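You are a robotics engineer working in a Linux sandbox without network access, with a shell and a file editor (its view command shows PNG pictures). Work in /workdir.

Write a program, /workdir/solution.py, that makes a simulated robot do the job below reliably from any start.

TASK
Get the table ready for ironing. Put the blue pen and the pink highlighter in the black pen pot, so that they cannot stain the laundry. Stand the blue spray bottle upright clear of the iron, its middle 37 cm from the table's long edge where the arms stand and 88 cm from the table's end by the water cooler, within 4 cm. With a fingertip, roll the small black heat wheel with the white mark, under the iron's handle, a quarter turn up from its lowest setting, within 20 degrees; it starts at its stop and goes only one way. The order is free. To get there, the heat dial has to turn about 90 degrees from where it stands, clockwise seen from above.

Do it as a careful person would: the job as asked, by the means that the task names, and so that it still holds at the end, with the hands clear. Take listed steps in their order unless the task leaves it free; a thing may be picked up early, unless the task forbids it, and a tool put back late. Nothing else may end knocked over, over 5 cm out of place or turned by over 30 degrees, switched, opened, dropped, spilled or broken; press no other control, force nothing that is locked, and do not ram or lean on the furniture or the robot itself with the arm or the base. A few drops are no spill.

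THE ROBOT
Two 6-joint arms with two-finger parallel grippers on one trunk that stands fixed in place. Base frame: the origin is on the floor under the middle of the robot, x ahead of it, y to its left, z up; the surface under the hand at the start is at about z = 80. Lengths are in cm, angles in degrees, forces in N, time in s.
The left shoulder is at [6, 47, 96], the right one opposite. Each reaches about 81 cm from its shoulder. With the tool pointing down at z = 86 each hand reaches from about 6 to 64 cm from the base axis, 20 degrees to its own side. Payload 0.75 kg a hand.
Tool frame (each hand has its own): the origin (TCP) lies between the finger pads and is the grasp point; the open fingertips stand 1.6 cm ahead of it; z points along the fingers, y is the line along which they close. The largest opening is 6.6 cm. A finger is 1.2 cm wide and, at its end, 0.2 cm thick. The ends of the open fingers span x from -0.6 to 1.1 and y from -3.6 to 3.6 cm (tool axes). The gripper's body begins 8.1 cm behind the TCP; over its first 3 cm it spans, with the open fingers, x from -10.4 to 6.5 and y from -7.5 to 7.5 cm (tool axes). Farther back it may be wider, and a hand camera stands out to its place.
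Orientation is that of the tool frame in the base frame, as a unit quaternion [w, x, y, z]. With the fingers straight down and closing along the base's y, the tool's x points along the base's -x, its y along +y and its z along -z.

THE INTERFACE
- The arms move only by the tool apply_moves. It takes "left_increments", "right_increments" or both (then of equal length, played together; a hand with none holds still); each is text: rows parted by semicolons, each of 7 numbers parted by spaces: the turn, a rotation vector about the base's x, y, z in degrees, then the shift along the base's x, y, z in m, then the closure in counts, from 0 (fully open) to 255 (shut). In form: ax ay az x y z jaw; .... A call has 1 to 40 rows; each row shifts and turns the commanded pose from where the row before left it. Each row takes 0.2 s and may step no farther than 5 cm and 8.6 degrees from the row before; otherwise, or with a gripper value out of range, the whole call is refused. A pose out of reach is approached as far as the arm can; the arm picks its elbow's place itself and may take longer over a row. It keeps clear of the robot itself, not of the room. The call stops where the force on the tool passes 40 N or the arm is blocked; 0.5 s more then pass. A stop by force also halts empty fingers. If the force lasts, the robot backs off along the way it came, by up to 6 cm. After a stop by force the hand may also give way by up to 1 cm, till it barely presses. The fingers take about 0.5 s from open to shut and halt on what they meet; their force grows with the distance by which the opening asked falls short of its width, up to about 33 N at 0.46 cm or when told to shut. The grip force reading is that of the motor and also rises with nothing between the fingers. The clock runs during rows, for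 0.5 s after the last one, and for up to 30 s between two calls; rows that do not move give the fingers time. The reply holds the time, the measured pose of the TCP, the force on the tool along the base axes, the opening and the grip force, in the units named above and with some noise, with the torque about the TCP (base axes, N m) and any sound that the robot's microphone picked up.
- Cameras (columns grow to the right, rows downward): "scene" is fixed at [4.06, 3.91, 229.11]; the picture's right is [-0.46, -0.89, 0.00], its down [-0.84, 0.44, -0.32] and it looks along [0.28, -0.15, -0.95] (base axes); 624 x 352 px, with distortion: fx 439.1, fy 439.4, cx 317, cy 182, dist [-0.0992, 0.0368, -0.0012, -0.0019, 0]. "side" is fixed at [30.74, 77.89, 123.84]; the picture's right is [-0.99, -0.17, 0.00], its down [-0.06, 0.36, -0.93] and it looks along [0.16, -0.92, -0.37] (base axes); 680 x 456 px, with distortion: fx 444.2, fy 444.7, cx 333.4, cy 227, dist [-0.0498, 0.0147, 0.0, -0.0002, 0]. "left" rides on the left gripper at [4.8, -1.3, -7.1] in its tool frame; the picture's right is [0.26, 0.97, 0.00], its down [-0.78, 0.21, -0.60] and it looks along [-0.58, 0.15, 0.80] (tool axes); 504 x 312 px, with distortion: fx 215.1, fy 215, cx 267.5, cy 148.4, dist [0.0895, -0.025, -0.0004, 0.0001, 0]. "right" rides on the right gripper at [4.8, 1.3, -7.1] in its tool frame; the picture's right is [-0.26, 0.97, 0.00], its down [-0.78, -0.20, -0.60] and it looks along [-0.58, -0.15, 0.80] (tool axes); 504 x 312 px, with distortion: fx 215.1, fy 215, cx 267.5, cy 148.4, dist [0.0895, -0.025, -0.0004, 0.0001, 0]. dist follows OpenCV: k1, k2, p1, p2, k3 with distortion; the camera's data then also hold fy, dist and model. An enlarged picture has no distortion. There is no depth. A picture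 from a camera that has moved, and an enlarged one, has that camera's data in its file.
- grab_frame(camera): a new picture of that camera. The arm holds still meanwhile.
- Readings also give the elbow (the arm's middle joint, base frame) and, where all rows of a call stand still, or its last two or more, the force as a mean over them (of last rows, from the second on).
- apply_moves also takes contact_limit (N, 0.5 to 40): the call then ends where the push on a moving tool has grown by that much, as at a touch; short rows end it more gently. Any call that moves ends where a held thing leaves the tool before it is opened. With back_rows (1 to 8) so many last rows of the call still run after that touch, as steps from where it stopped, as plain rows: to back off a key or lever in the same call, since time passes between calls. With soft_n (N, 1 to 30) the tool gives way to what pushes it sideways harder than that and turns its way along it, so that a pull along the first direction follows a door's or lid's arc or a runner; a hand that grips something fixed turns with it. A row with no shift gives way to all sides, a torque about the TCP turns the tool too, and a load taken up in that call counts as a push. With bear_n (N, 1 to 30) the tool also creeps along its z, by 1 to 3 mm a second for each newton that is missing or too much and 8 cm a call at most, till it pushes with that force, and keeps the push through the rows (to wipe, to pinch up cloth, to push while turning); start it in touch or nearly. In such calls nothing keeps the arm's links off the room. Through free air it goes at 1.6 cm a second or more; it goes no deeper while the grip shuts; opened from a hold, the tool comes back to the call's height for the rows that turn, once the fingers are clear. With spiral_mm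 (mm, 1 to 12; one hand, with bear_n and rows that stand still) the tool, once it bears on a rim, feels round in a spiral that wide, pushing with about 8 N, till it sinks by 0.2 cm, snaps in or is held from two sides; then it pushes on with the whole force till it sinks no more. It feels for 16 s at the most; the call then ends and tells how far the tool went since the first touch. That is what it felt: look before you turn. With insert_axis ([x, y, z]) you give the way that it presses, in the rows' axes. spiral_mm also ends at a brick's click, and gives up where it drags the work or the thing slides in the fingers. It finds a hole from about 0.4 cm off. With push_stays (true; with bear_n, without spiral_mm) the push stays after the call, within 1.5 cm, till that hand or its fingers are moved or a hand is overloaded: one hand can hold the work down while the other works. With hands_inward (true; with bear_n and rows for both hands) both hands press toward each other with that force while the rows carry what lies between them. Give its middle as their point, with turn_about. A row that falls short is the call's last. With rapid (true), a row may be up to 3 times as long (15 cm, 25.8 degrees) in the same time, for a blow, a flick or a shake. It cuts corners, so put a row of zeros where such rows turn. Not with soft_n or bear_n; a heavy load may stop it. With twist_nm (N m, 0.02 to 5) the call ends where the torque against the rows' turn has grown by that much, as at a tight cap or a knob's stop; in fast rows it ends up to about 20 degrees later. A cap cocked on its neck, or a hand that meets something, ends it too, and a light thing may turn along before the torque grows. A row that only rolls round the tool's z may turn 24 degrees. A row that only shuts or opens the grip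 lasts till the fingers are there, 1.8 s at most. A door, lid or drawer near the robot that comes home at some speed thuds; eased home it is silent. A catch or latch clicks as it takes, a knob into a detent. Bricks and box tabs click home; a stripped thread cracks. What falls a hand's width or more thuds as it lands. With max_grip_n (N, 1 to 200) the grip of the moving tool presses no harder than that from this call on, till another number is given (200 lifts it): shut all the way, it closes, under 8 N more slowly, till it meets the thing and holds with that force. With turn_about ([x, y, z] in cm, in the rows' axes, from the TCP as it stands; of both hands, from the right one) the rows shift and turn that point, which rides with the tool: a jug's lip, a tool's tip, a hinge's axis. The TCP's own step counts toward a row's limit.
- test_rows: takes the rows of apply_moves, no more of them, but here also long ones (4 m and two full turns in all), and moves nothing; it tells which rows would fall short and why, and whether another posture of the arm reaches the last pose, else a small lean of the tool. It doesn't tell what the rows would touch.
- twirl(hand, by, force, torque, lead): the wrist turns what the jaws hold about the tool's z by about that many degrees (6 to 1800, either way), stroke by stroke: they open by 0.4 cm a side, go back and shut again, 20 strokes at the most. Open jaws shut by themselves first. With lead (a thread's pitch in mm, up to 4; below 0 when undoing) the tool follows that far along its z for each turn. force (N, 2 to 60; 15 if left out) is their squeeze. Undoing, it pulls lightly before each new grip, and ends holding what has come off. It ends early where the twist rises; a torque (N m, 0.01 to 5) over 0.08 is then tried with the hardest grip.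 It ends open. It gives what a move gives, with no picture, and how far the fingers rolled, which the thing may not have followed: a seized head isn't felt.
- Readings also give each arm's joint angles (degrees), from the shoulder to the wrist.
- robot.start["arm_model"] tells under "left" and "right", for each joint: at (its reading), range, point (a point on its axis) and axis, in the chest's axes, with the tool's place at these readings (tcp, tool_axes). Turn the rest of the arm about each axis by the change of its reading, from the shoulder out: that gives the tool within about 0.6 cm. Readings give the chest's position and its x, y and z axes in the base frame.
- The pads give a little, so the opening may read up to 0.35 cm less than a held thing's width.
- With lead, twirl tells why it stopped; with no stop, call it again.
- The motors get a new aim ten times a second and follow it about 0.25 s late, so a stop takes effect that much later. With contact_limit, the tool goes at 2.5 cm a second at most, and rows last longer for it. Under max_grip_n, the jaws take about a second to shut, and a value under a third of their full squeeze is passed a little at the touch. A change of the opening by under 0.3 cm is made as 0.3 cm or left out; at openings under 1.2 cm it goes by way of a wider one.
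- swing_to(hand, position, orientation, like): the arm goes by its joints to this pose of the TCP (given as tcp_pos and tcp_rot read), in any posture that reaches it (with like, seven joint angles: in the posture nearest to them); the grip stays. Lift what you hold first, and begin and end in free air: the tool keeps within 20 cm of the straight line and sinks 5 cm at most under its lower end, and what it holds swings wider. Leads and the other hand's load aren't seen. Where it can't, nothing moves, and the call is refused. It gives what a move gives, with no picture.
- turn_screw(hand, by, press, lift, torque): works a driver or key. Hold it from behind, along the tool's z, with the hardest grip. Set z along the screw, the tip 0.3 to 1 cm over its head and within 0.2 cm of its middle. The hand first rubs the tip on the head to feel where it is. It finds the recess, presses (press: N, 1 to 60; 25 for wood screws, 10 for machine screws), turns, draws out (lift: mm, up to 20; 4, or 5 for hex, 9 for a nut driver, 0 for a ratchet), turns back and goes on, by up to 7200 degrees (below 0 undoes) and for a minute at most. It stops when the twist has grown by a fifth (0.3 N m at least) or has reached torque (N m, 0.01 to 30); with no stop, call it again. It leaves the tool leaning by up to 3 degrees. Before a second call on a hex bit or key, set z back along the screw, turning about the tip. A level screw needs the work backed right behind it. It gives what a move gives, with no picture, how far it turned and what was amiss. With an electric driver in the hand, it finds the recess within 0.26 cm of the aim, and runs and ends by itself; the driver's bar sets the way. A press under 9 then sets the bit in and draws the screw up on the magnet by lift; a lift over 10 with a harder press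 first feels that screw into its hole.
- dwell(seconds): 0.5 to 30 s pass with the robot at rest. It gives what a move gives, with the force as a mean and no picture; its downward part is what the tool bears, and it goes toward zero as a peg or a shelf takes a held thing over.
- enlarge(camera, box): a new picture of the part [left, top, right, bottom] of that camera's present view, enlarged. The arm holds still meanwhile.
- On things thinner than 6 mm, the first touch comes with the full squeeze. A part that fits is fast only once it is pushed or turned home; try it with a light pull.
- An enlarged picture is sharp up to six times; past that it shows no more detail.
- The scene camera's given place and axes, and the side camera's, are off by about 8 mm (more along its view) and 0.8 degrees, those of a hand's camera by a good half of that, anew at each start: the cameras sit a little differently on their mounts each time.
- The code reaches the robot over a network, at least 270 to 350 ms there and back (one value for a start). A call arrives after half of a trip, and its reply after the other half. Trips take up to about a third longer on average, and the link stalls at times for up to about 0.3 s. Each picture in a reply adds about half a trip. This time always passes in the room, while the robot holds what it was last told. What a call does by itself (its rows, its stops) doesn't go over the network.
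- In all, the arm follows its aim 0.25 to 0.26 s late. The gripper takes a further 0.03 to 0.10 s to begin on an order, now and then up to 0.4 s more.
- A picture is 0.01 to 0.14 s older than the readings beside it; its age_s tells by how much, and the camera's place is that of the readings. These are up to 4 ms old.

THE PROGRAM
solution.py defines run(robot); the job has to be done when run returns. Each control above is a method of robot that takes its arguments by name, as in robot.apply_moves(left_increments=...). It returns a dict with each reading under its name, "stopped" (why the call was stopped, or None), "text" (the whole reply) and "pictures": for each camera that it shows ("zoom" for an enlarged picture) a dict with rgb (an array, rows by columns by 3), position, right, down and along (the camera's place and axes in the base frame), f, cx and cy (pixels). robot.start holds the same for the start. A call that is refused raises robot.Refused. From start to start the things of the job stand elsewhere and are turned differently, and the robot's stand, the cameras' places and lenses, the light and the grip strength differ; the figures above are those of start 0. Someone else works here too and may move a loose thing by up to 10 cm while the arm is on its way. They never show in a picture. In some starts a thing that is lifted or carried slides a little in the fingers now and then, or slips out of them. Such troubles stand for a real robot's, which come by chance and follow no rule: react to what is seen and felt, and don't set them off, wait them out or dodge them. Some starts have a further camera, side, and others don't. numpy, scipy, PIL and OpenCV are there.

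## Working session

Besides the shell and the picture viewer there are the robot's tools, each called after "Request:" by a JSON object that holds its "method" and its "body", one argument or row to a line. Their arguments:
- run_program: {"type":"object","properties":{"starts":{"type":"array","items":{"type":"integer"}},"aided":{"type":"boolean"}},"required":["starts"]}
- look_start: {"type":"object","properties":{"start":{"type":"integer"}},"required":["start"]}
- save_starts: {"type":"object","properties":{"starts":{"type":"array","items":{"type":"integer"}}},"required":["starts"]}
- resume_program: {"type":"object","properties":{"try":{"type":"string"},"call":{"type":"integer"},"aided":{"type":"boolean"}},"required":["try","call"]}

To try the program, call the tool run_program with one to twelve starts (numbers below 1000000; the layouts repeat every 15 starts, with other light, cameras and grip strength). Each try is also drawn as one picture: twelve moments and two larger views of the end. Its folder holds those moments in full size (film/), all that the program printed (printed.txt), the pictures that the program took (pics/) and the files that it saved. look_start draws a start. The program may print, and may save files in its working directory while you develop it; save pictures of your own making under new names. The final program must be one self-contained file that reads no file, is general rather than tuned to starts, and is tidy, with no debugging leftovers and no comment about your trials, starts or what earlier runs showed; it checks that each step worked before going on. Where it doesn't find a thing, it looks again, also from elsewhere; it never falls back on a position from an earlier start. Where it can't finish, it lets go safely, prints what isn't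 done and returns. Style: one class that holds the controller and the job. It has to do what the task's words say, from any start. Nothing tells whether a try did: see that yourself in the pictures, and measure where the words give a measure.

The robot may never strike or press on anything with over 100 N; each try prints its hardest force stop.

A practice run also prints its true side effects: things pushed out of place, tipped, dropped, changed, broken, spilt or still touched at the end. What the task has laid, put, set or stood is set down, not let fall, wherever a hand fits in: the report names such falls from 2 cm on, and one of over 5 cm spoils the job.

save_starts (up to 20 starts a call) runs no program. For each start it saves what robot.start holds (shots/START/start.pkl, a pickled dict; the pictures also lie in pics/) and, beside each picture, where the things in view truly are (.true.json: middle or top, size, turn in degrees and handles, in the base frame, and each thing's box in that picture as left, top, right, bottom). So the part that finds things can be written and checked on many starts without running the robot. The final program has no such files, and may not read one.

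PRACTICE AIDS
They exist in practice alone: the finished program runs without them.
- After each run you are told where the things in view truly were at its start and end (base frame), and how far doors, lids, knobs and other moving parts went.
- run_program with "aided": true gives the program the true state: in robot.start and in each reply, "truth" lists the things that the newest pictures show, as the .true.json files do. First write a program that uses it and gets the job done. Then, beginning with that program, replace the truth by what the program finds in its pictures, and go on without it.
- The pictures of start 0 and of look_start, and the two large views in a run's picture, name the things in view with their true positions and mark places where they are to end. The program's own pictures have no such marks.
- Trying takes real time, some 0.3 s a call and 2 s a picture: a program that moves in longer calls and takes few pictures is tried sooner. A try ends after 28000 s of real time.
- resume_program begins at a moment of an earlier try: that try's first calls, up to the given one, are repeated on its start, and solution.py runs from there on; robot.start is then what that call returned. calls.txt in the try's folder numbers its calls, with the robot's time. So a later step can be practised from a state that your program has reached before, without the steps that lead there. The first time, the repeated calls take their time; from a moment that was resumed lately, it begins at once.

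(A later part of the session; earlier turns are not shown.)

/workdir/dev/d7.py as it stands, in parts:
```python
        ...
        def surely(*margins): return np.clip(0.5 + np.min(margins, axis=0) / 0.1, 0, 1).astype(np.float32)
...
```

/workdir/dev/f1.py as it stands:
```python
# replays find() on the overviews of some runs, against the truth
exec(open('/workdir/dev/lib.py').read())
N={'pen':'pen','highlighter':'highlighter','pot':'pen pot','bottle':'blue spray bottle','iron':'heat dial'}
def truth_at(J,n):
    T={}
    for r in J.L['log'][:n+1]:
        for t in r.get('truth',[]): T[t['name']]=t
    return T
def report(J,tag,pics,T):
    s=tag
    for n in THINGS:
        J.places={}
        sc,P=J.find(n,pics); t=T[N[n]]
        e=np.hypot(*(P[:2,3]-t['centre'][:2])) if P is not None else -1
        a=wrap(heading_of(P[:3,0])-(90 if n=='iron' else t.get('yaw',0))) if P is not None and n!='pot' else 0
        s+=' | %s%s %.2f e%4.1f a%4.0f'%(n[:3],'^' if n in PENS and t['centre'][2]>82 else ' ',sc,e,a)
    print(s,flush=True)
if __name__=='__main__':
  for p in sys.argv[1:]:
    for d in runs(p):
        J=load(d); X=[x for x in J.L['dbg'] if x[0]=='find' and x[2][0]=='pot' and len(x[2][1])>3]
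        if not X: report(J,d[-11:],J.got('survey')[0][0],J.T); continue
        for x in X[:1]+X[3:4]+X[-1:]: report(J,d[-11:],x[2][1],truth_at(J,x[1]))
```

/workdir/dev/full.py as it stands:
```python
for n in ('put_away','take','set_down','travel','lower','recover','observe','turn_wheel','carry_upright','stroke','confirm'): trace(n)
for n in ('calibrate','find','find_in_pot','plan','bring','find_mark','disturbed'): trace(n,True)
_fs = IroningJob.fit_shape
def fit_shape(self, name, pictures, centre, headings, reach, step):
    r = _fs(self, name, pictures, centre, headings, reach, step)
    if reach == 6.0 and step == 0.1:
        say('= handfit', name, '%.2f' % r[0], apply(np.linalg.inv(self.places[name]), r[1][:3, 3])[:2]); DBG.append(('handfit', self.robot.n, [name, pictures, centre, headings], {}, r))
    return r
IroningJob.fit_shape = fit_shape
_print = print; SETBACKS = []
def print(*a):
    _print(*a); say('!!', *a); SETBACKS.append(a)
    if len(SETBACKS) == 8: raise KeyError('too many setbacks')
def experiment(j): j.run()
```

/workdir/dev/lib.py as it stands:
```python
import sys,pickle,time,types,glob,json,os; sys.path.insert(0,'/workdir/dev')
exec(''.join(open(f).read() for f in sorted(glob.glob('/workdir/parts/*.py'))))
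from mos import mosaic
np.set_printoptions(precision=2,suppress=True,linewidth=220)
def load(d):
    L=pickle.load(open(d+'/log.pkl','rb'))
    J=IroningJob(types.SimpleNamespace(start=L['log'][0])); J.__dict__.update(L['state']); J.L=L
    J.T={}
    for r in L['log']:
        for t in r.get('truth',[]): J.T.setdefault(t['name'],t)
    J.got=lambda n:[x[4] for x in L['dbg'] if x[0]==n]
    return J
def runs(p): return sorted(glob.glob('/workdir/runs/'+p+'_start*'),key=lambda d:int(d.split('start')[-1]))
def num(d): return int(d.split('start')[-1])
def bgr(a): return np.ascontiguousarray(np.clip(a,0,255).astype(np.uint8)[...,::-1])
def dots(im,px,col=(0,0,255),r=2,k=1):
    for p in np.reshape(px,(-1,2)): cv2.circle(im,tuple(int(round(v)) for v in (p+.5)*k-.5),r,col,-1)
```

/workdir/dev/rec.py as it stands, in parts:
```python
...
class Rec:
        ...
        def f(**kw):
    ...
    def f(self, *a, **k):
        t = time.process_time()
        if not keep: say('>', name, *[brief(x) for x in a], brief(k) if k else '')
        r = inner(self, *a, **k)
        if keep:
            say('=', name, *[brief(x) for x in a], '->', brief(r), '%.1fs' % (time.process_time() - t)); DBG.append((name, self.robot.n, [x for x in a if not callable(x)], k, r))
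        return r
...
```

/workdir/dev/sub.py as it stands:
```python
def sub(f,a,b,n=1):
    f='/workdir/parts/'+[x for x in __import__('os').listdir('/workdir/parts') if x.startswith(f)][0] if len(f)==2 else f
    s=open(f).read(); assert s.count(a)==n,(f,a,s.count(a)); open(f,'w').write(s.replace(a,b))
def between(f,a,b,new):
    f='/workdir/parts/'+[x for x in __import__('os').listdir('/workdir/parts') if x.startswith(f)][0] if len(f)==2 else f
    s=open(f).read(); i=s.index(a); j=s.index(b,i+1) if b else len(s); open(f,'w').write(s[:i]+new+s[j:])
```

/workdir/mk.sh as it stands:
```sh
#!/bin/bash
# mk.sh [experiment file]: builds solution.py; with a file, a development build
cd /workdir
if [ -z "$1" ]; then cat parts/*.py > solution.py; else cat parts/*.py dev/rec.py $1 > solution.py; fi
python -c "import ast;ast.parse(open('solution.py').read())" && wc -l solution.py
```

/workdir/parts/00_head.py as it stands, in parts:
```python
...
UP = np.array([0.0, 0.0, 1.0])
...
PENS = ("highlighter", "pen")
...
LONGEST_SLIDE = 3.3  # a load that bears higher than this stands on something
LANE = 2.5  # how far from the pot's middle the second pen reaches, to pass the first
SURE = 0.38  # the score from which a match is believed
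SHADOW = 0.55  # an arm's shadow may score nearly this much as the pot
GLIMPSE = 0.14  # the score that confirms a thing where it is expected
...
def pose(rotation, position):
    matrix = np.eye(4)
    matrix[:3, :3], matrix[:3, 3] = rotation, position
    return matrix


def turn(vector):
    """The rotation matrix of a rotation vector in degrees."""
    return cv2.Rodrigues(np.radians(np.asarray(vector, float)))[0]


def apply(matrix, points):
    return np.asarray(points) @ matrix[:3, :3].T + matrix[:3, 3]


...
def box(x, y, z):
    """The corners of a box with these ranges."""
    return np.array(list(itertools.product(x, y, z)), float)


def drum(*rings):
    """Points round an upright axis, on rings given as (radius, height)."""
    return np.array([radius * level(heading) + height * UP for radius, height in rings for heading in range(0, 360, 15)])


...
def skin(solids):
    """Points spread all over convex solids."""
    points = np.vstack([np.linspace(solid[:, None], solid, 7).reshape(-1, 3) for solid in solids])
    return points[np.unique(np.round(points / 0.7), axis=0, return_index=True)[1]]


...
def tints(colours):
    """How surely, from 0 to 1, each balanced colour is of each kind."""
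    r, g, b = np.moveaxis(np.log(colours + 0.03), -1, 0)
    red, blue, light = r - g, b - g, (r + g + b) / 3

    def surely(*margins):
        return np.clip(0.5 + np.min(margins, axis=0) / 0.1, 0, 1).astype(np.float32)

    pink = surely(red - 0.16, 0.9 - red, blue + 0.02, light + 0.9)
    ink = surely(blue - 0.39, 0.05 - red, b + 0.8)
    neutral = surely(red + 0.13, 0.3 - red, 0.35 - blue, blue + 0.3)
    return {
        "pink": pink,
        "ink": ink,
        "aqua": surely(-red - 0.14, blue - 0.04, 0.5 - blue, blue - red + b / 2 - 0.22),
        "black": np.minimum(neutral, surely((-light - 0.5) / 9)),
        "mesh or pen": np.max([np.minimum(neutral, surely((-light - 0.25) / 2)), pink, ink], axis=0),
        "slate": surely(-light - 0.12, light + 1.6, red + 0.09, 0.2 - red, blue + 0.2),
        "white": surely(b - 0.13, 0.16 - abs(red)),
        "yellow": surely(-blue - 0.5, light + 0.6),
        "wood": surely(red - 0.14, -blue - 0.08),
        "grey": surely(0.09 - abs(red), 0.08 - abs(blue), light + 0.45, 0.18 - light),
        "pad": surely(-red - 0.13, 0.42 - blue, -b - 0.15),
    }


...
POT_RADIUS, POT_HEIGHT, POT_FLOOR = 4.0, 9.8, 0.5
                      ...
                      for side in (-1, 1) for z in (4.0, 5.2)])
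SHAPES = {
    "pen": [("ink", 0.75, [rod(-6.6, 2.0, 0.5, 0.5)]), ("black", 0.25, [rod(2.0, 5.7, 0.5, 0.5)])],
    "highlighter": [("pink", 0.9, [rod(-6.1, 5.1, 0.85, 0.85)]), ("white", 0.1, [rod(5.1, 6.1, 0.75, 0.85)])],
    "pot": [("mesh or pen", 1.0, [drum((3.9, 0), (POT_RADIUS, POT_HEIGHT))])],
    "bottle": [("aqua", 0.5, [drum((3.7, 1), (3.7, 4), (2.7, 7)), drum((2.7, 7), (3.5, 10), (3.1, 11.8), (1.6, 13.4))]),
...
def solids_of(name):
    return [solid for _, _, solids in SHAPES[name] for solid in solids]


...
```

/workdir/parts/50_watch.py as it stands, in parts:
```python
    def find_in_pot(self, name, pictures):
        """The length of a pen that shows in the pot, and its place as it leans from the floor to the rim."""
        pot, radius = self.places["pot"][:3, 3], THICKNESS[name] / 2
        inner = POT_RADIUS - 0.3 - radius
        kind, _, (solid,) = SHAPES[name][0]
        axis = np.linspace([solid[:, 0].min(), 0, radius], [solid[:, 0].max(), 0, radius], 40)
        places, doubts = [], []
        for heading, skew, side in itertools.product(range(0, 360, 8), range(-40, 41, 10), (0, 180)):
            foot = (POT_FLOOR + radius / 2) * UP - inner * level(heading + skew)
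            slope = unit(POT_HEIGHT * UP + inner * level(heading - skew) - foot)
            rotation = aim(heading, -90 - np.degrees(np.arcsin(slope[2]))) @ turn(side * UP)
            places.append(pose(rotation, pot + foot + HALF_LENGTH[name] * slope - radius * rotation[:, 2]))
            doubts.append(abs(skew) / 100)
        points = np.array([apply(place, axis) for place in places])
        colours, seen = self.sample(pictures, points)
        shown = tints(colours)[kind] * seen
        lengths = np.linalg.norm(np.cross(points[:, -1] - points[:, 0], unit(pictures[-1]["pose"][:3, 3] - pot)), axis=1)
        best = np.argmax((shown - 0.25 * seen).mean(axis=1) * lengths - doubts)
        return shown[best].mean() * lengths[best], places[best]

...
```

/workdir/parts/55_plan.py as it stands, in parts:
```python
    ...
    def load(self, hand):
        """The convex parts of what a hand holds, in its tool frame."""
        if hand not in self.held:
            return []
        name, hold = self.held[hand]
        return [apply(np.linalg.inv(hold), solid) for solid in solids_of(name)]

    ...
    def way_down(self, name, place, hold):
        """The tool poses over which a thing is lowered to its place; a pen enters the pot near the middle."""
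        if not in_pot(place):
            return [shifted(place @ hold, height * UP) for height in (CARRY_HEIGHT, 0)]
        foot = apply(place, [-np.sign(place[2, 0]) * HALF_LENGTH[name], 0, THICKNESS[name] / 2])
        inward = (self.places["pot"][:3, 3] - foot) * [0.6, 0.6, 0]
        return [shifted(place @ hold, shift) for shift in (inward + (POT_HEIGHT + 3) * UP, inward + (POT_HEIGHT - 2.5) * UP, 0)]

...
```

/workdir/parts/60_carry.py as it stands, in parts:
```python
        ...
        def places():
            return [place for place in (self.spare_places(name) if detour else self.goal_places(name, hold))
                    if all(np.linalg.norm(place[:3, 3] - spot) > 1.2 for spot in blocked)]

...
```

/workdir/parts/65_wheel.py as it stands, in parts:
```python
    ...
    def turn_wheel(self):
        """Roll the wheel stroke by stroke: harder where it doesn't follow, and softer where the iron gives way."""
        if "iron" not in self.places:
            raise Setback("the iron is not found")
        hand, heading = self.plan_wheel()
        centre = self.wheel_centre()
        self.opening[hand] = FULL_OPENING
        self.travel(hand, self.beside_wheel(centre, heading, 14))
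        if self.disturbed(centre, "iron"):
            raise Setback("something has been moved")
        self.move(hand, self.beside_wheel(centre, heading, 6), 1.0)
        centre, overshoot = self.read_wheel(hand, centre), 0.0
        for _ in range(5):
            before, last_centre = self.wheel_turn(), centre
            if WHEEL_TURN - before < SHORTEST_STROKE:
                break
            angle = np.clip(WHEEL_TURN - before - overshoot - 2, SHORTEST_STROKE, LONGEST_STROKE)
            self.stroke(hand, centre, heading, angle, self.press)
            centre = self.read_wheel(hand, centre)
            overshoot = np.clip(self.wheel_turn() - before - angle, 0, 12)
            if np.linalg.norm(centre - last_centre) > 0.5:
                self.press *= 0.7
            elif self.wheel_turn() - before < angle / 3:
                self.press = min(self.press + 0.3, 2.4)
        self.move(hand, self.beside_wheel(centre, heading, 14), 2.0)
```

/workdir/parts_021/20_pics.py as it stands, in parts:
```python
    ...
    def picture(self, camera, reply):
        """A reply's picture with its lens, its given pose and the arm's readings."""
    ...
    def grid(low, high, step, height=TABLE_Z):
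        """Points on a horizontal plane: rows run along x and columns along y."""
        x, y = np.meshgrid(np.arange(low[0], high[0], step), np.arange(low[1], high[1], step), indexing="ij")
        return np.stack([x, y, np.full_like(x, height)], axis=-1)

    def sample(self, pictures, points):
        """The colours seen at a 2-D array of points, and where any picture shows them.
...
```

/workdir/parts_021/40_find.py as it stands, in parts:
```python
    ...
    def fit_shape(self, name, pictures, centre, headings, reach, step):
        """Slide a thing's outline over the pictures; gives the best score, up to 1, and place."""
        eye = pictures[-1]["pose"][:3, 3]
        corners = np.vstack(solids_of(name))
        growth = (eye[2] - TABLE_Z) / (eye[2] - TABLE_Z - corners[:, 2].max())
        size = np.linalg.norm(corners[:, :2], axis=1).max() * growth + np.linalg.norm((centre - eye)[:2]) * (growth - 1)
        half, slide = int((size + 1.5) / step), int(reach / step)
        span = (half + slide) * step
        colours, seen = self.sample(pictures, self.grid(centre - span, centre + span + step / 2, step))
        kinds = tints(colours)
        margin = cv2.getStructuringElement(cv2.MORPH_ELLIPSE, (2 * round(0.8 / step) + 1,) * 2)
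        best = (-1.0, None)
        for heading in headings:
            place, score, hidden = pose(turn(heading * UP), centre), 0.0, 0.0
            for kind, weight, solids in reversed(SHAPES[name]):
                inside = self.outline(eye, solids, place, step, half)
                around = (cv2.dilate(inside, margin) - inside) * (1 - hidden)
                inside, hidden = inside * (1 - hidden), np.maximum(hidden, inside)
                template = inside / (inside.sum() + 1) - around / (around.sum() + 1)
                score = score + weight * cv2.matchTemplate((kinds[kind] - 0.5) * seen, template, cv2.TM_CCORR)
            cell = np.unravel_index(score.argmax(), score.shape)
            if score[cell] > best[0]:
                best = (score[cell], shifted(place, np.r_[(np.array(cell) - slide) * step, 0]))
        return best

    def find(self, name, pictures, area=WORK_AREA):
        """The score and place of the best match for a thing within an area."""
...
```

```bash
cd /workdir; time python dev/d7.py "[{'ring':.3,'open':3,'col':.16,'l':.3},{'ring':.35,'open':3,'col':.16,'l':.26},{'ring':.35,'open':3,'col':.2,'l':.28},{'ring':.35,'open':5,'col':.18,'l':.32}]"; cat dev/d2.py
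```

```text
{'ring': 0.3, 'open': 3, 'col': 0.16, 'l': 0.3} n 105 score [0.53 0.56 0.64] err [0.2  0.41 0.42] false [0.37 0.4  0.4 ] margin [0.16 0.19 0.28] miss 0
    ('023_start23', 255) [ 0.53  0.28  0.37 83.8  25.65  1.  ]
    ('022_start15', 279) [ 0.55  0.    0.39 83.8  26.05  1.  ]
    ('023_start26', 265) [ 0.56  0.14  0.38 83.3  20.85  1.  ]
{'ring': 0.35, 'open': 3, 'col': 0.16, 'l': 0.26} n 105 score [0.49 0.52 0.59] err [0.2  0.41 0.45] false [0.34 0.37 0.38] margin [0.14 0.17 0.26] miss 0
    ('022_start15', 279) [ 0.5   0.1   0.37 83.8  26.05  1.  ]
    ('023_start23', 255) [ 0.49  0.28  0.35 83.55 25.4   1.  ]
    ('022_start29', 313) [ 0.53  0.41  0.37 83.55 25.15  1.  ]
{'ring': 0.35, 'open': 3, 'col': 0.2, 'l': 0.28} n 105 score [0.52 0.53 0.61] err [0.2  0.41 0.42] false [0.32 0.36 0.37] margin [0.16 0.2  0.28] miss 0
    ('023_start26', 265) [ 0.52  0.14  0.36 83.3  20.85  1.  ]
    ('023_start26', 136) [ 0.53  0.22  0.36 83.55 21.1   1.  ]
    ('022_start15', 279) [ 0.52  0.    0.34 84.05 26.25  1.  ]
{'ring': 0.35, 'open': 5, 'col': 0.18, 'l': 0.32} n 105 score [0.51 0.56 0.63] err [0.2  0.41 0.42] false [0.33 0.37 0.38] margin [0.16 0.2  0.29] miss 0
    ('023_start23', 255) [ 0.51  0.28  0.35 84.05 25.9   1.  ]
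    ('023_start26', 265) [ 0.53  0.22  0.36 83.05 20.85  1.  ]
    ('023_start26', 136) [ 0.54  0.22  0.36 83.05 20.85  1.  ]
exec(open('/workdir/dev/f1.py').read().split("if __name__")[0])
clean={n:[] for n in THINGS}
for p in sys.argv[1:]:
  for d in runs(p):
    J=load(d); D=J.L['dbg']; out=[]
    for x in D:
        if x[0]!='find': continue
        name,pics=x[2][:2]; sc,F=x[4]
        if F is None: continue
        T=truth_at(J,x[1])[N[name]]; off=np.linalg.norm(F[:2,3]-T['centre'][:2])
        if len(pics)>2:
            if off<2.5 and T['centre'][2]<87.5 and not(name in PENS and T['centre'][2]>82): clean[name].append(sc)
            elif sc>.3 and not (name in PENS and T['centre'][2]>82 and off<8): out.append('OV %s#%d %.2f off%.0f'%(name[:3],x[1],sc,off))
        elif len(pics)==2 and off>2 and sc>.33:
            c=(x[2][2][0]+x[2][2][1])/2; h=0 if name=='pot' else heading_of(F[:3,0]); here=J.fit_shape(name,pics,c,[h],1.3,.15)[0]
            shown=J.sample(pics,apply(pose(turn(h*UP),c),skin(solids_of(name)))[None])[1].mean()
            out.append('%s#%d %.2f off%.0f here%.2f v%.1f'%(name[:3],x[1],sc,off,here,shown))
    if out: print(d[-11:],' | '.join(out))
for n,v in clean.items(): print(n,len(v),np.percentile(v,[0,2,10,50,100]).round(2))
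real	0m59.290s
user	1m41.794s
sys	0m10.899s
```

```bash
cd /workdir; cp -r parts parts_023; python - <<'EOF'
exec(open('/workdir/dev/sub.py').read())
sub('00','''    neutral = surely(red + 0.13, 0.3 - red, 0.35 - blue, blue + 0.3)
''','''    mesh = surely((-light - 0.28) / 2, 0.2 + red - blue, 0.3 - red, blue + 0.3)
''')
sub('00','''        "black": np.minimum(neutral, surely((-light - 0.5) / 9)),
        "mesh or pen": np.max([np.minimum(neutral, surely((-light - 0.25) / 2)), pink, ink], axis=0),
''','''        "black": surely((-light - 0.5) / 9, red + 0.13, 0.3 - red, 0.35 - blue, blue + 0.3),
        "mesh or pen": np.max([mesh, pink, ink], axis=0),
''')
sub('00','''SHAPES = {
''','''POT_RIM = [box((3.7, 4.0), (-0.5, 0.5), (POT_HEIGHT - 0.3, POT_HEIGHT)) @ turn(heading * UP) for heading in range(0, 360, 15)]
SHAPES = {
''')
sub('00','''[("mesh or pen", 1.0, [drum((3.9, 0), (POT_RADIUS, POT_HEIGHT))])],''','''[("mesh or pen", 0.65, [drum((3.9, 0), (POT_RADIUS, POT_HEIGHT))]), ("black", 0.35, POT_RIM)],''')
sub('40','''    def fit_shape(''','''    def kinds_at(self, name, pictures, points):
        """The tints at these points, and where they are seen; for the pot, the holes of its mesh are closed first."""
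        if name == "pot":
            pictures = [dict(picture, rgb=cv2.morphologyEx(picture["rgb"], cv2.MORPH_OPEN, None)) for picture in pictures]
        colours, seen = self.sample(pictures, points)
        return tints(colours), seen

    def fit_shape(''')
sub('40','''        colours, seen = self.sample(pictures, self.grid(centre - span, centre + span + step / 2, step))
        kinds = tints(colours)
''','''        kinds, seen = self.kinds_at(name, pictures, self.grid(centre - span, centre + span + step / 2, step))
''')
sub('40','''        colours, seen = self.sample(pictures, points)
        shown = tints(colours)[kind] * seen
''','''        kinds, seen = self.kinds_at(name, pictures, points)
        shown = kinds[kind] * seen
''')
sub('50','''        colours, seen = self.sample(pictures, points)
        shown = tints(colours)[kind] * seen
''','''        kinds, seen = self.kinds_at(name, pictures, points)
        shown = kinds[kind] * seen
''')
EOF
cat > dev/d9.py <<'EOF'
# replay all pot finds with the present code
exec(open('/workdir/dev/f1.py').read().split("if __name__")[0])
from multiprocessing import Pool
def one(d):
    J=load(d); D=[x for x in J.L['dbg'] if x[0]=='find' and x[2][0]=='pot']; out=[]
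    O=[x for x in D if len(x[2][1])>3]
    T0=truth_at(J,O[0][1]); f={x[2][0]:x[4][1] for x in J.L['dbg'] if x[0]=='find' and x[1]==O[0][1]}
    off=np.mean([f[n][:2,3]-T0[n]['centre'][:2] for n in PENS],axis=0)
    for x in D:
        pics=x[2][1]; c=np.r_[truth_at(J,x[1])['pen pot']['centre'][:2]+off,80]
        sc,F=J.find(*x[2]); here=J.fit_shape('pot',pics,c,[0],1.3,.15)[0]
        shown=J.sample(pics,apply(pose(np.eye(3),c),skin(solids_of('pot')[:1]))[None])[1].mean()
        out.append((d[-11:],x[1],len(pics),sc,np.linalg.norm(F[:2,3]-c[:2]) if F is not None else 99,here,shown))
    return out
if __name__=='__main__':
    cv2.setNumThreads(1)
    with Pool(2) as P: R=sum(P.map(one,sum([runs(p) for p in sys.argv[1:]],[])),[])
    A=np.array([r[2:] for r in R],float); O=A[:,0]>3; G=A[:,0]==2
    print('overview',O.sum(),np.percentile(A[O,1],[0,5,50]),np.percentile(A[O,2],[50,95,100]))
    print('glance',G.sum(),'here when shown>.75',np.percentile(A[G&(A[:,4]>.75),3],[0,5,50]))
    for r in sorted([r for r in R if r[2]==2 and r[4]>1.2],key=lambda r:-r[3])[:12]: print(r[:2],np.round(r[3:],2))
    for lo,hi in ((.2,.4),(.4,.6),(.6,.75),(.75,.9),(.9,1.1)):
        m=G&(A[:,4]>lo)&(A[:,4]<=hi); print(lo,hi,m.sum(),np.percentile(A[m,1],[0,10,50]) if m.any() else '',np.percentile(A[m,2],[50,90,100]) if m.any() else '')
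EOF
time python dev/d9.py 022 023
```

```text
overview 149 [0.52 0.52 0.61] [0.17 0.4  0.44]
glance 342 here when shown>.75 [0.27 0.45 0.59]
('/022_start7', 142) [ 0.36 12.81  0.12  0.32]
('023_start27', 174) [0.36 2.51 0.33 0.78]
('023_start30', 186) [0.35 2.45 0.31 0.64]
('023_start26', 111) [ 0.35 18.59  0.09  0.04]
('023_start26', 254) [ 0.34 19.09  0.29  0.62]
('022_start20', 126) [ 0.34 26.31  0.13  0.12]
('022_start19', 105) [0.34 1.72 0.35 0.58]
('022_start22', 170) [ 0.34 24.05  0.12  0.11]
('023_start33', 119) [ 0.34 22.6   0.17  0.48]
('022_start22', 140) [ 0.34 24.03  0.14  0.4 ]
('022_start17', 110) [ 0.34 24.95  0.24  0.33]
('022_start17', 99) [ 0.33 24.95  0.23  0.31]
0.2 0.4 20 [0.18 0.23 0.3 ] [20.24 28.83 29.2 ]
0.4 0.6 24 [0.23 0.29 0.33] [ 0.63 23.71 24.32]
0.6 0.75 24 [0.27 0.29 0.34] [ 0.76 21.22 26.17]
0.75 0.9 14 [0.3  0.34 0.44] [ 0.48  1.97 21.71]
0.9 1.1 228 [0.42 0.51 0.59] [0.18 0.36 0.71]
real	0m33.502s
user	0m57.193s
sys	0m3.877s
```

```bash
cd /workdir; python - <<'EOF'
exec(open('/workdir/dev/sub.py').read())
sub('00','SHADOW = 0.55','SHADOW = 0.44')
EOF
cat dev/an2.py; python dev/an2.py 023; python dev/an2.py 022 | tail -30
```

```text
# aiming errors at the pot and descent speeds
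exec(open('/workdir/dev/f1.py').read().split("if __name__")[0])
for p in sys.argv[1:]:
  for d in runs(p):
    J=load(d); D=J.L['dbg']; L=J.L['log']; s=d[-7:]
    for x in D:
        if x[0]=='bring' and in_pot(x[4]):
            pot=[y for y in D if y[0]=='find' and y[2][0]=='pot' and len(y[2][1])>3 and y[1]<=x[1]][-1][4][1][:3,3]
            n=x[1]+1
            while not L[n]['args'].get('bear_n'): n+=1
            T0=truth_at(J,n-1); name=[k for k in PENS if T0[k]['centre'][2]>93][0]; c=apply(x[4],[0,0,THICKNESS[name]/2])
            s+=' | %s %s'%(x[2][0][0],name[:3]); z=T0[name]['centre'][2]
            for m in range(n-1,n+5):
                if m>=n and not L[m]['args'].get('bear_n'): break
                T=truth_at(J,m); e=(np.array(T[name]['centre'])-T0['pen pot']['centre'])[:2]-(c-pot)[:2]
                s+=' %.1f@%.0f'%(np.linalg.norm(e),T[name]['centre'][2]-c[2])
    print(s)
_start6 | r hig 0.5@12 0.2@7 0.4@4 0.4@-0 | l pen 1.9@13 1.8@9 2.0@7 0.9@4 0.9@-0
start21 | r hig 0.5@12 0.3@7 0.4@3 0.4@-0 0.4@-0 | l pen 2.1@13 2.0@10 2.1@8 2.1@7 1.5@5 0.9@0
start23 | l pen 0.1@13 0.2@8 0.4@5 0.5@-0 | r hig 1.1@12 1.0@8 1.1@7 0.3@3 0.2@0 0.2@0
start24 | r hig 0.8@13 0.7@8 0.7@7 0.4@1 0.7@-0 | l pen 1.5@12 1.6@9 1.7@5 0.6@-0 0.6@-0
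start25 | r hig 0.5@13 0.6@9 0.6@7 0.2@1 0.2@-0 | l pen 1.9@13 1.8@9 2.0@6 0.3@0
start26 | r hig 2.1@12 2.5@7 2.7@3 2.2@-0 2.1@-0 | l pen 3.0@13 2.8@9 2.8@7 1.8@1 1.8@-0
start27 | l hig 0.6@12 0.5@8 0.5@7 0.2@4 0.3@-0 | l pen 1.2@13 1.2@6 0.8@1 0.7@-0
start28 | r hig 0.4@13 0.4@9 0.6@6 0.2@0 0.3@-0 | l pen 1.8@13 1.4@7 0.3@1 0.1@1
start30 | l hig 0.2@12 0.7@8 0.6@7 0.5@4 0.7@-0 | l pen 1.6@13 1.3@6 0.8@0
start31 | r hig 0.5@13 0.3@9 0.5@7 0.3@2 0.5@-0 | l pen 1.6@13 1.2@9 1.6@5 0.9@-0
start32 | r hig 0.3@12 0.3@7 0.4@4 0.3@-0 | l pen 1.5@12 0.8@6 0.9@-0 0.8@-0
start33 | l hig 0.7@13 1.0@7 0.9@0 | l pen 2.0@12 2.0@6 0.9@-0 0.8@-0
_start6 | r hig 0.4@12 0.3@8 0.5@7 0.3@1 0.3@-0 0.3@-0
_start7 | r hig 0.1@13 0.4@10 0.1@7 0.5@4 0.4@-0 | r hig 0.2@13 0.4@7 0.9@1 0.8@-0 | l pen 1.8@13 2.0@8 2.0@7 1.1@4 0.8@-0
_start8 | l pen 0.6@13 0.5@8 0.6@5 0.4@-0 | r hig 1.4@13 1.1@9 1.2@6 1.0@0 1.0@-0
start13 | r hig 0.4@13 0.1@8 0.4@7 0.3@1 0.4@-0 | l pen 2.1@13 1.6@7 0.8@1 0.7@-0
start15 | l hig 0.6@12 0.8@8 0.8@6 1.1@3 1.2@-0 1.2@-0 | l pen 1.5@13 1.6@7 1.8@0 1.7@-0
start16 | r hig 0.8@12 0.5@8 0.6@6 0.3@0 0.6@-0 0.6@-0 | l pen 1.7@12 1.3@8 1.6@5 1.2@-0 1.2@-0
start17 | r hig 0.4@13 0.5@7 0.6@4 0.2@-0 | l pen 1.9@12 1.9@8 2.1@5 0.3@-0 0.3@-0
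start18 | l hig 1.2@12 1.2@6 0.3@0 | l pen 2.0@13 2.1@10 2.1@9 2.1@7 0.6@1 0.3@-0
start19 | r hig 0.6@12 0.3@7 0.5@4 0.6@-0 | l pen 2.2@13 1.9@8 2.1@7 0.2@1 0.5@-0 | l pen 2.0@13 2.1@7 0.4@2 0.2@-0
start20 | r hig 0.6@12 0.7@6 0.5@0 0.6@-0 | l pen 1.4@12 1.4@8 1.5@5 0.8@-0
start22 | r hig 0.4@13 0.4@10 0.3@8 0.1@5 0.1@-0 | l pen 1.2@13 0.5@9 0.9@6 1.0@0
start29 | r hig 0.1@12 0.2@7 0.3@7 0.5@1 0.6@-0 | l pen 0.8@12 0.5@9 0.7@8 1.1@6 1.6@4 2.3@3 | l pen 1.1@12 0.8@9 0.8@5 1.1@-0 1.1@-0
```

```bash
cd /workdir; python - <<'EOF'
exec(open('/workdir/dev/sub.py').read())
sub('55','''        """The tool poses over which a thing is lowered to its place; a pen enters the pot near the middle."""''','''        """The tool poses over which a thing is lowered; a pen enters the pot in the middle, or just beside the other."""''')
sub('55','''        inward = (self.places["pot"][:3, 3] - foot) * [0.6, 0.6, 0]
''','''        inward = (self.places["pot"][:3, 3] - foot) * [1, 1, 0]
        for other in self.potted:
            across = self.places[other][:3, 1]
            inward -= ENTRY_LANE * np.sign(inward @ across) * across
''')
sub('00','''LANE = 2.5  # how far from the pot's middle the second pen reaches, to pass the first
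''','''LANE = 2.5  # how far from the pot's middle the second pen reaches, to pass the first
ENTRY_LANE = 1.35  # how far from the pot's middle the second pen's axis passes the rim
''')
sub('65','for _ in range(5):','for _ in range(7):')
EOF
./mk.sh dev/full.py; cat dev/an.py
```

```text
1384 solution.py
# events of some runs
import re,sys,glob,numpy as np
def num(f): return int(f.split('start')[-1].split('/')[0])
for f in sorted(glob.glob('/workdir/runs/%s_start*/dbg.txt'%sys.argv[1]),key=num):
    L=open(f).read().split('\n'); out=[]; ph=''; n=0; wheel=[]; w=0; offs={}; tilt={}; trig=0
    for l in L:
        if l.startswith('>') and not l.startswith('> travel'): ph=' '.join(l.split()[1:4])[:22]
        m=re.match(r'\s*#(\d+)',l)
        if m: n=int(m[1])
        if l.startswith('!! Setback') or l.startswith('!! Not'): out.append('#%d %s'%(n,l[3:70]))
        if 'STOP' in l and 'held thing' not in l: out.append('#%d STOP'%n)
        if l.startswith('= plan') and 'True' in l: out.append('HO:'+l.split()[2][:3])
        if l.startswith('> stroke'): wheel.append([float(l.split()[-2]),w,w])
        m=re.match(r'\s*\* moved (\w+) \[(.*)\] -> \[(.*)\]',l)
        if m:
            a,b=(np.array(x.split(),float) for x in m.groups()[1:]); d=np.hypot(*(a-b)[:2])
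            if m[1]=='wheel':
                w=b[5]
                if wheel: wheel[-1][2]=w
                if d>.2: out.append('#%d iron %.1f'%(n,d))
            elif m[1] in('pot','bottle') and (d>.2 or abs(b[4])>3) or d>1 and a[2]<82: out.append('#%d %s %.1f%s (%s)'%(n,m[1],d,' tilt%.0f'%b[4] if abs(b[4])>3 else '',ph))
        m=re.match(r'\s*~ in hand (\w+) .*off \[(.*?)\].*tilt (\S+) exp (\S+)',l)
        if m:
            o=np.linalg.norm(np.array(m[2].split(),float)); offs[m[1][:3]]=max(offs.get(m[1][:3],0),o)
    print(num(f),'| off',' '.join('%s%.1f'%x for x in offs.items()),'| wheel',' '.join('%.0f>%.0f'%(a,c-b) for a,b,c in wheel),'|','; '.join(out))
```

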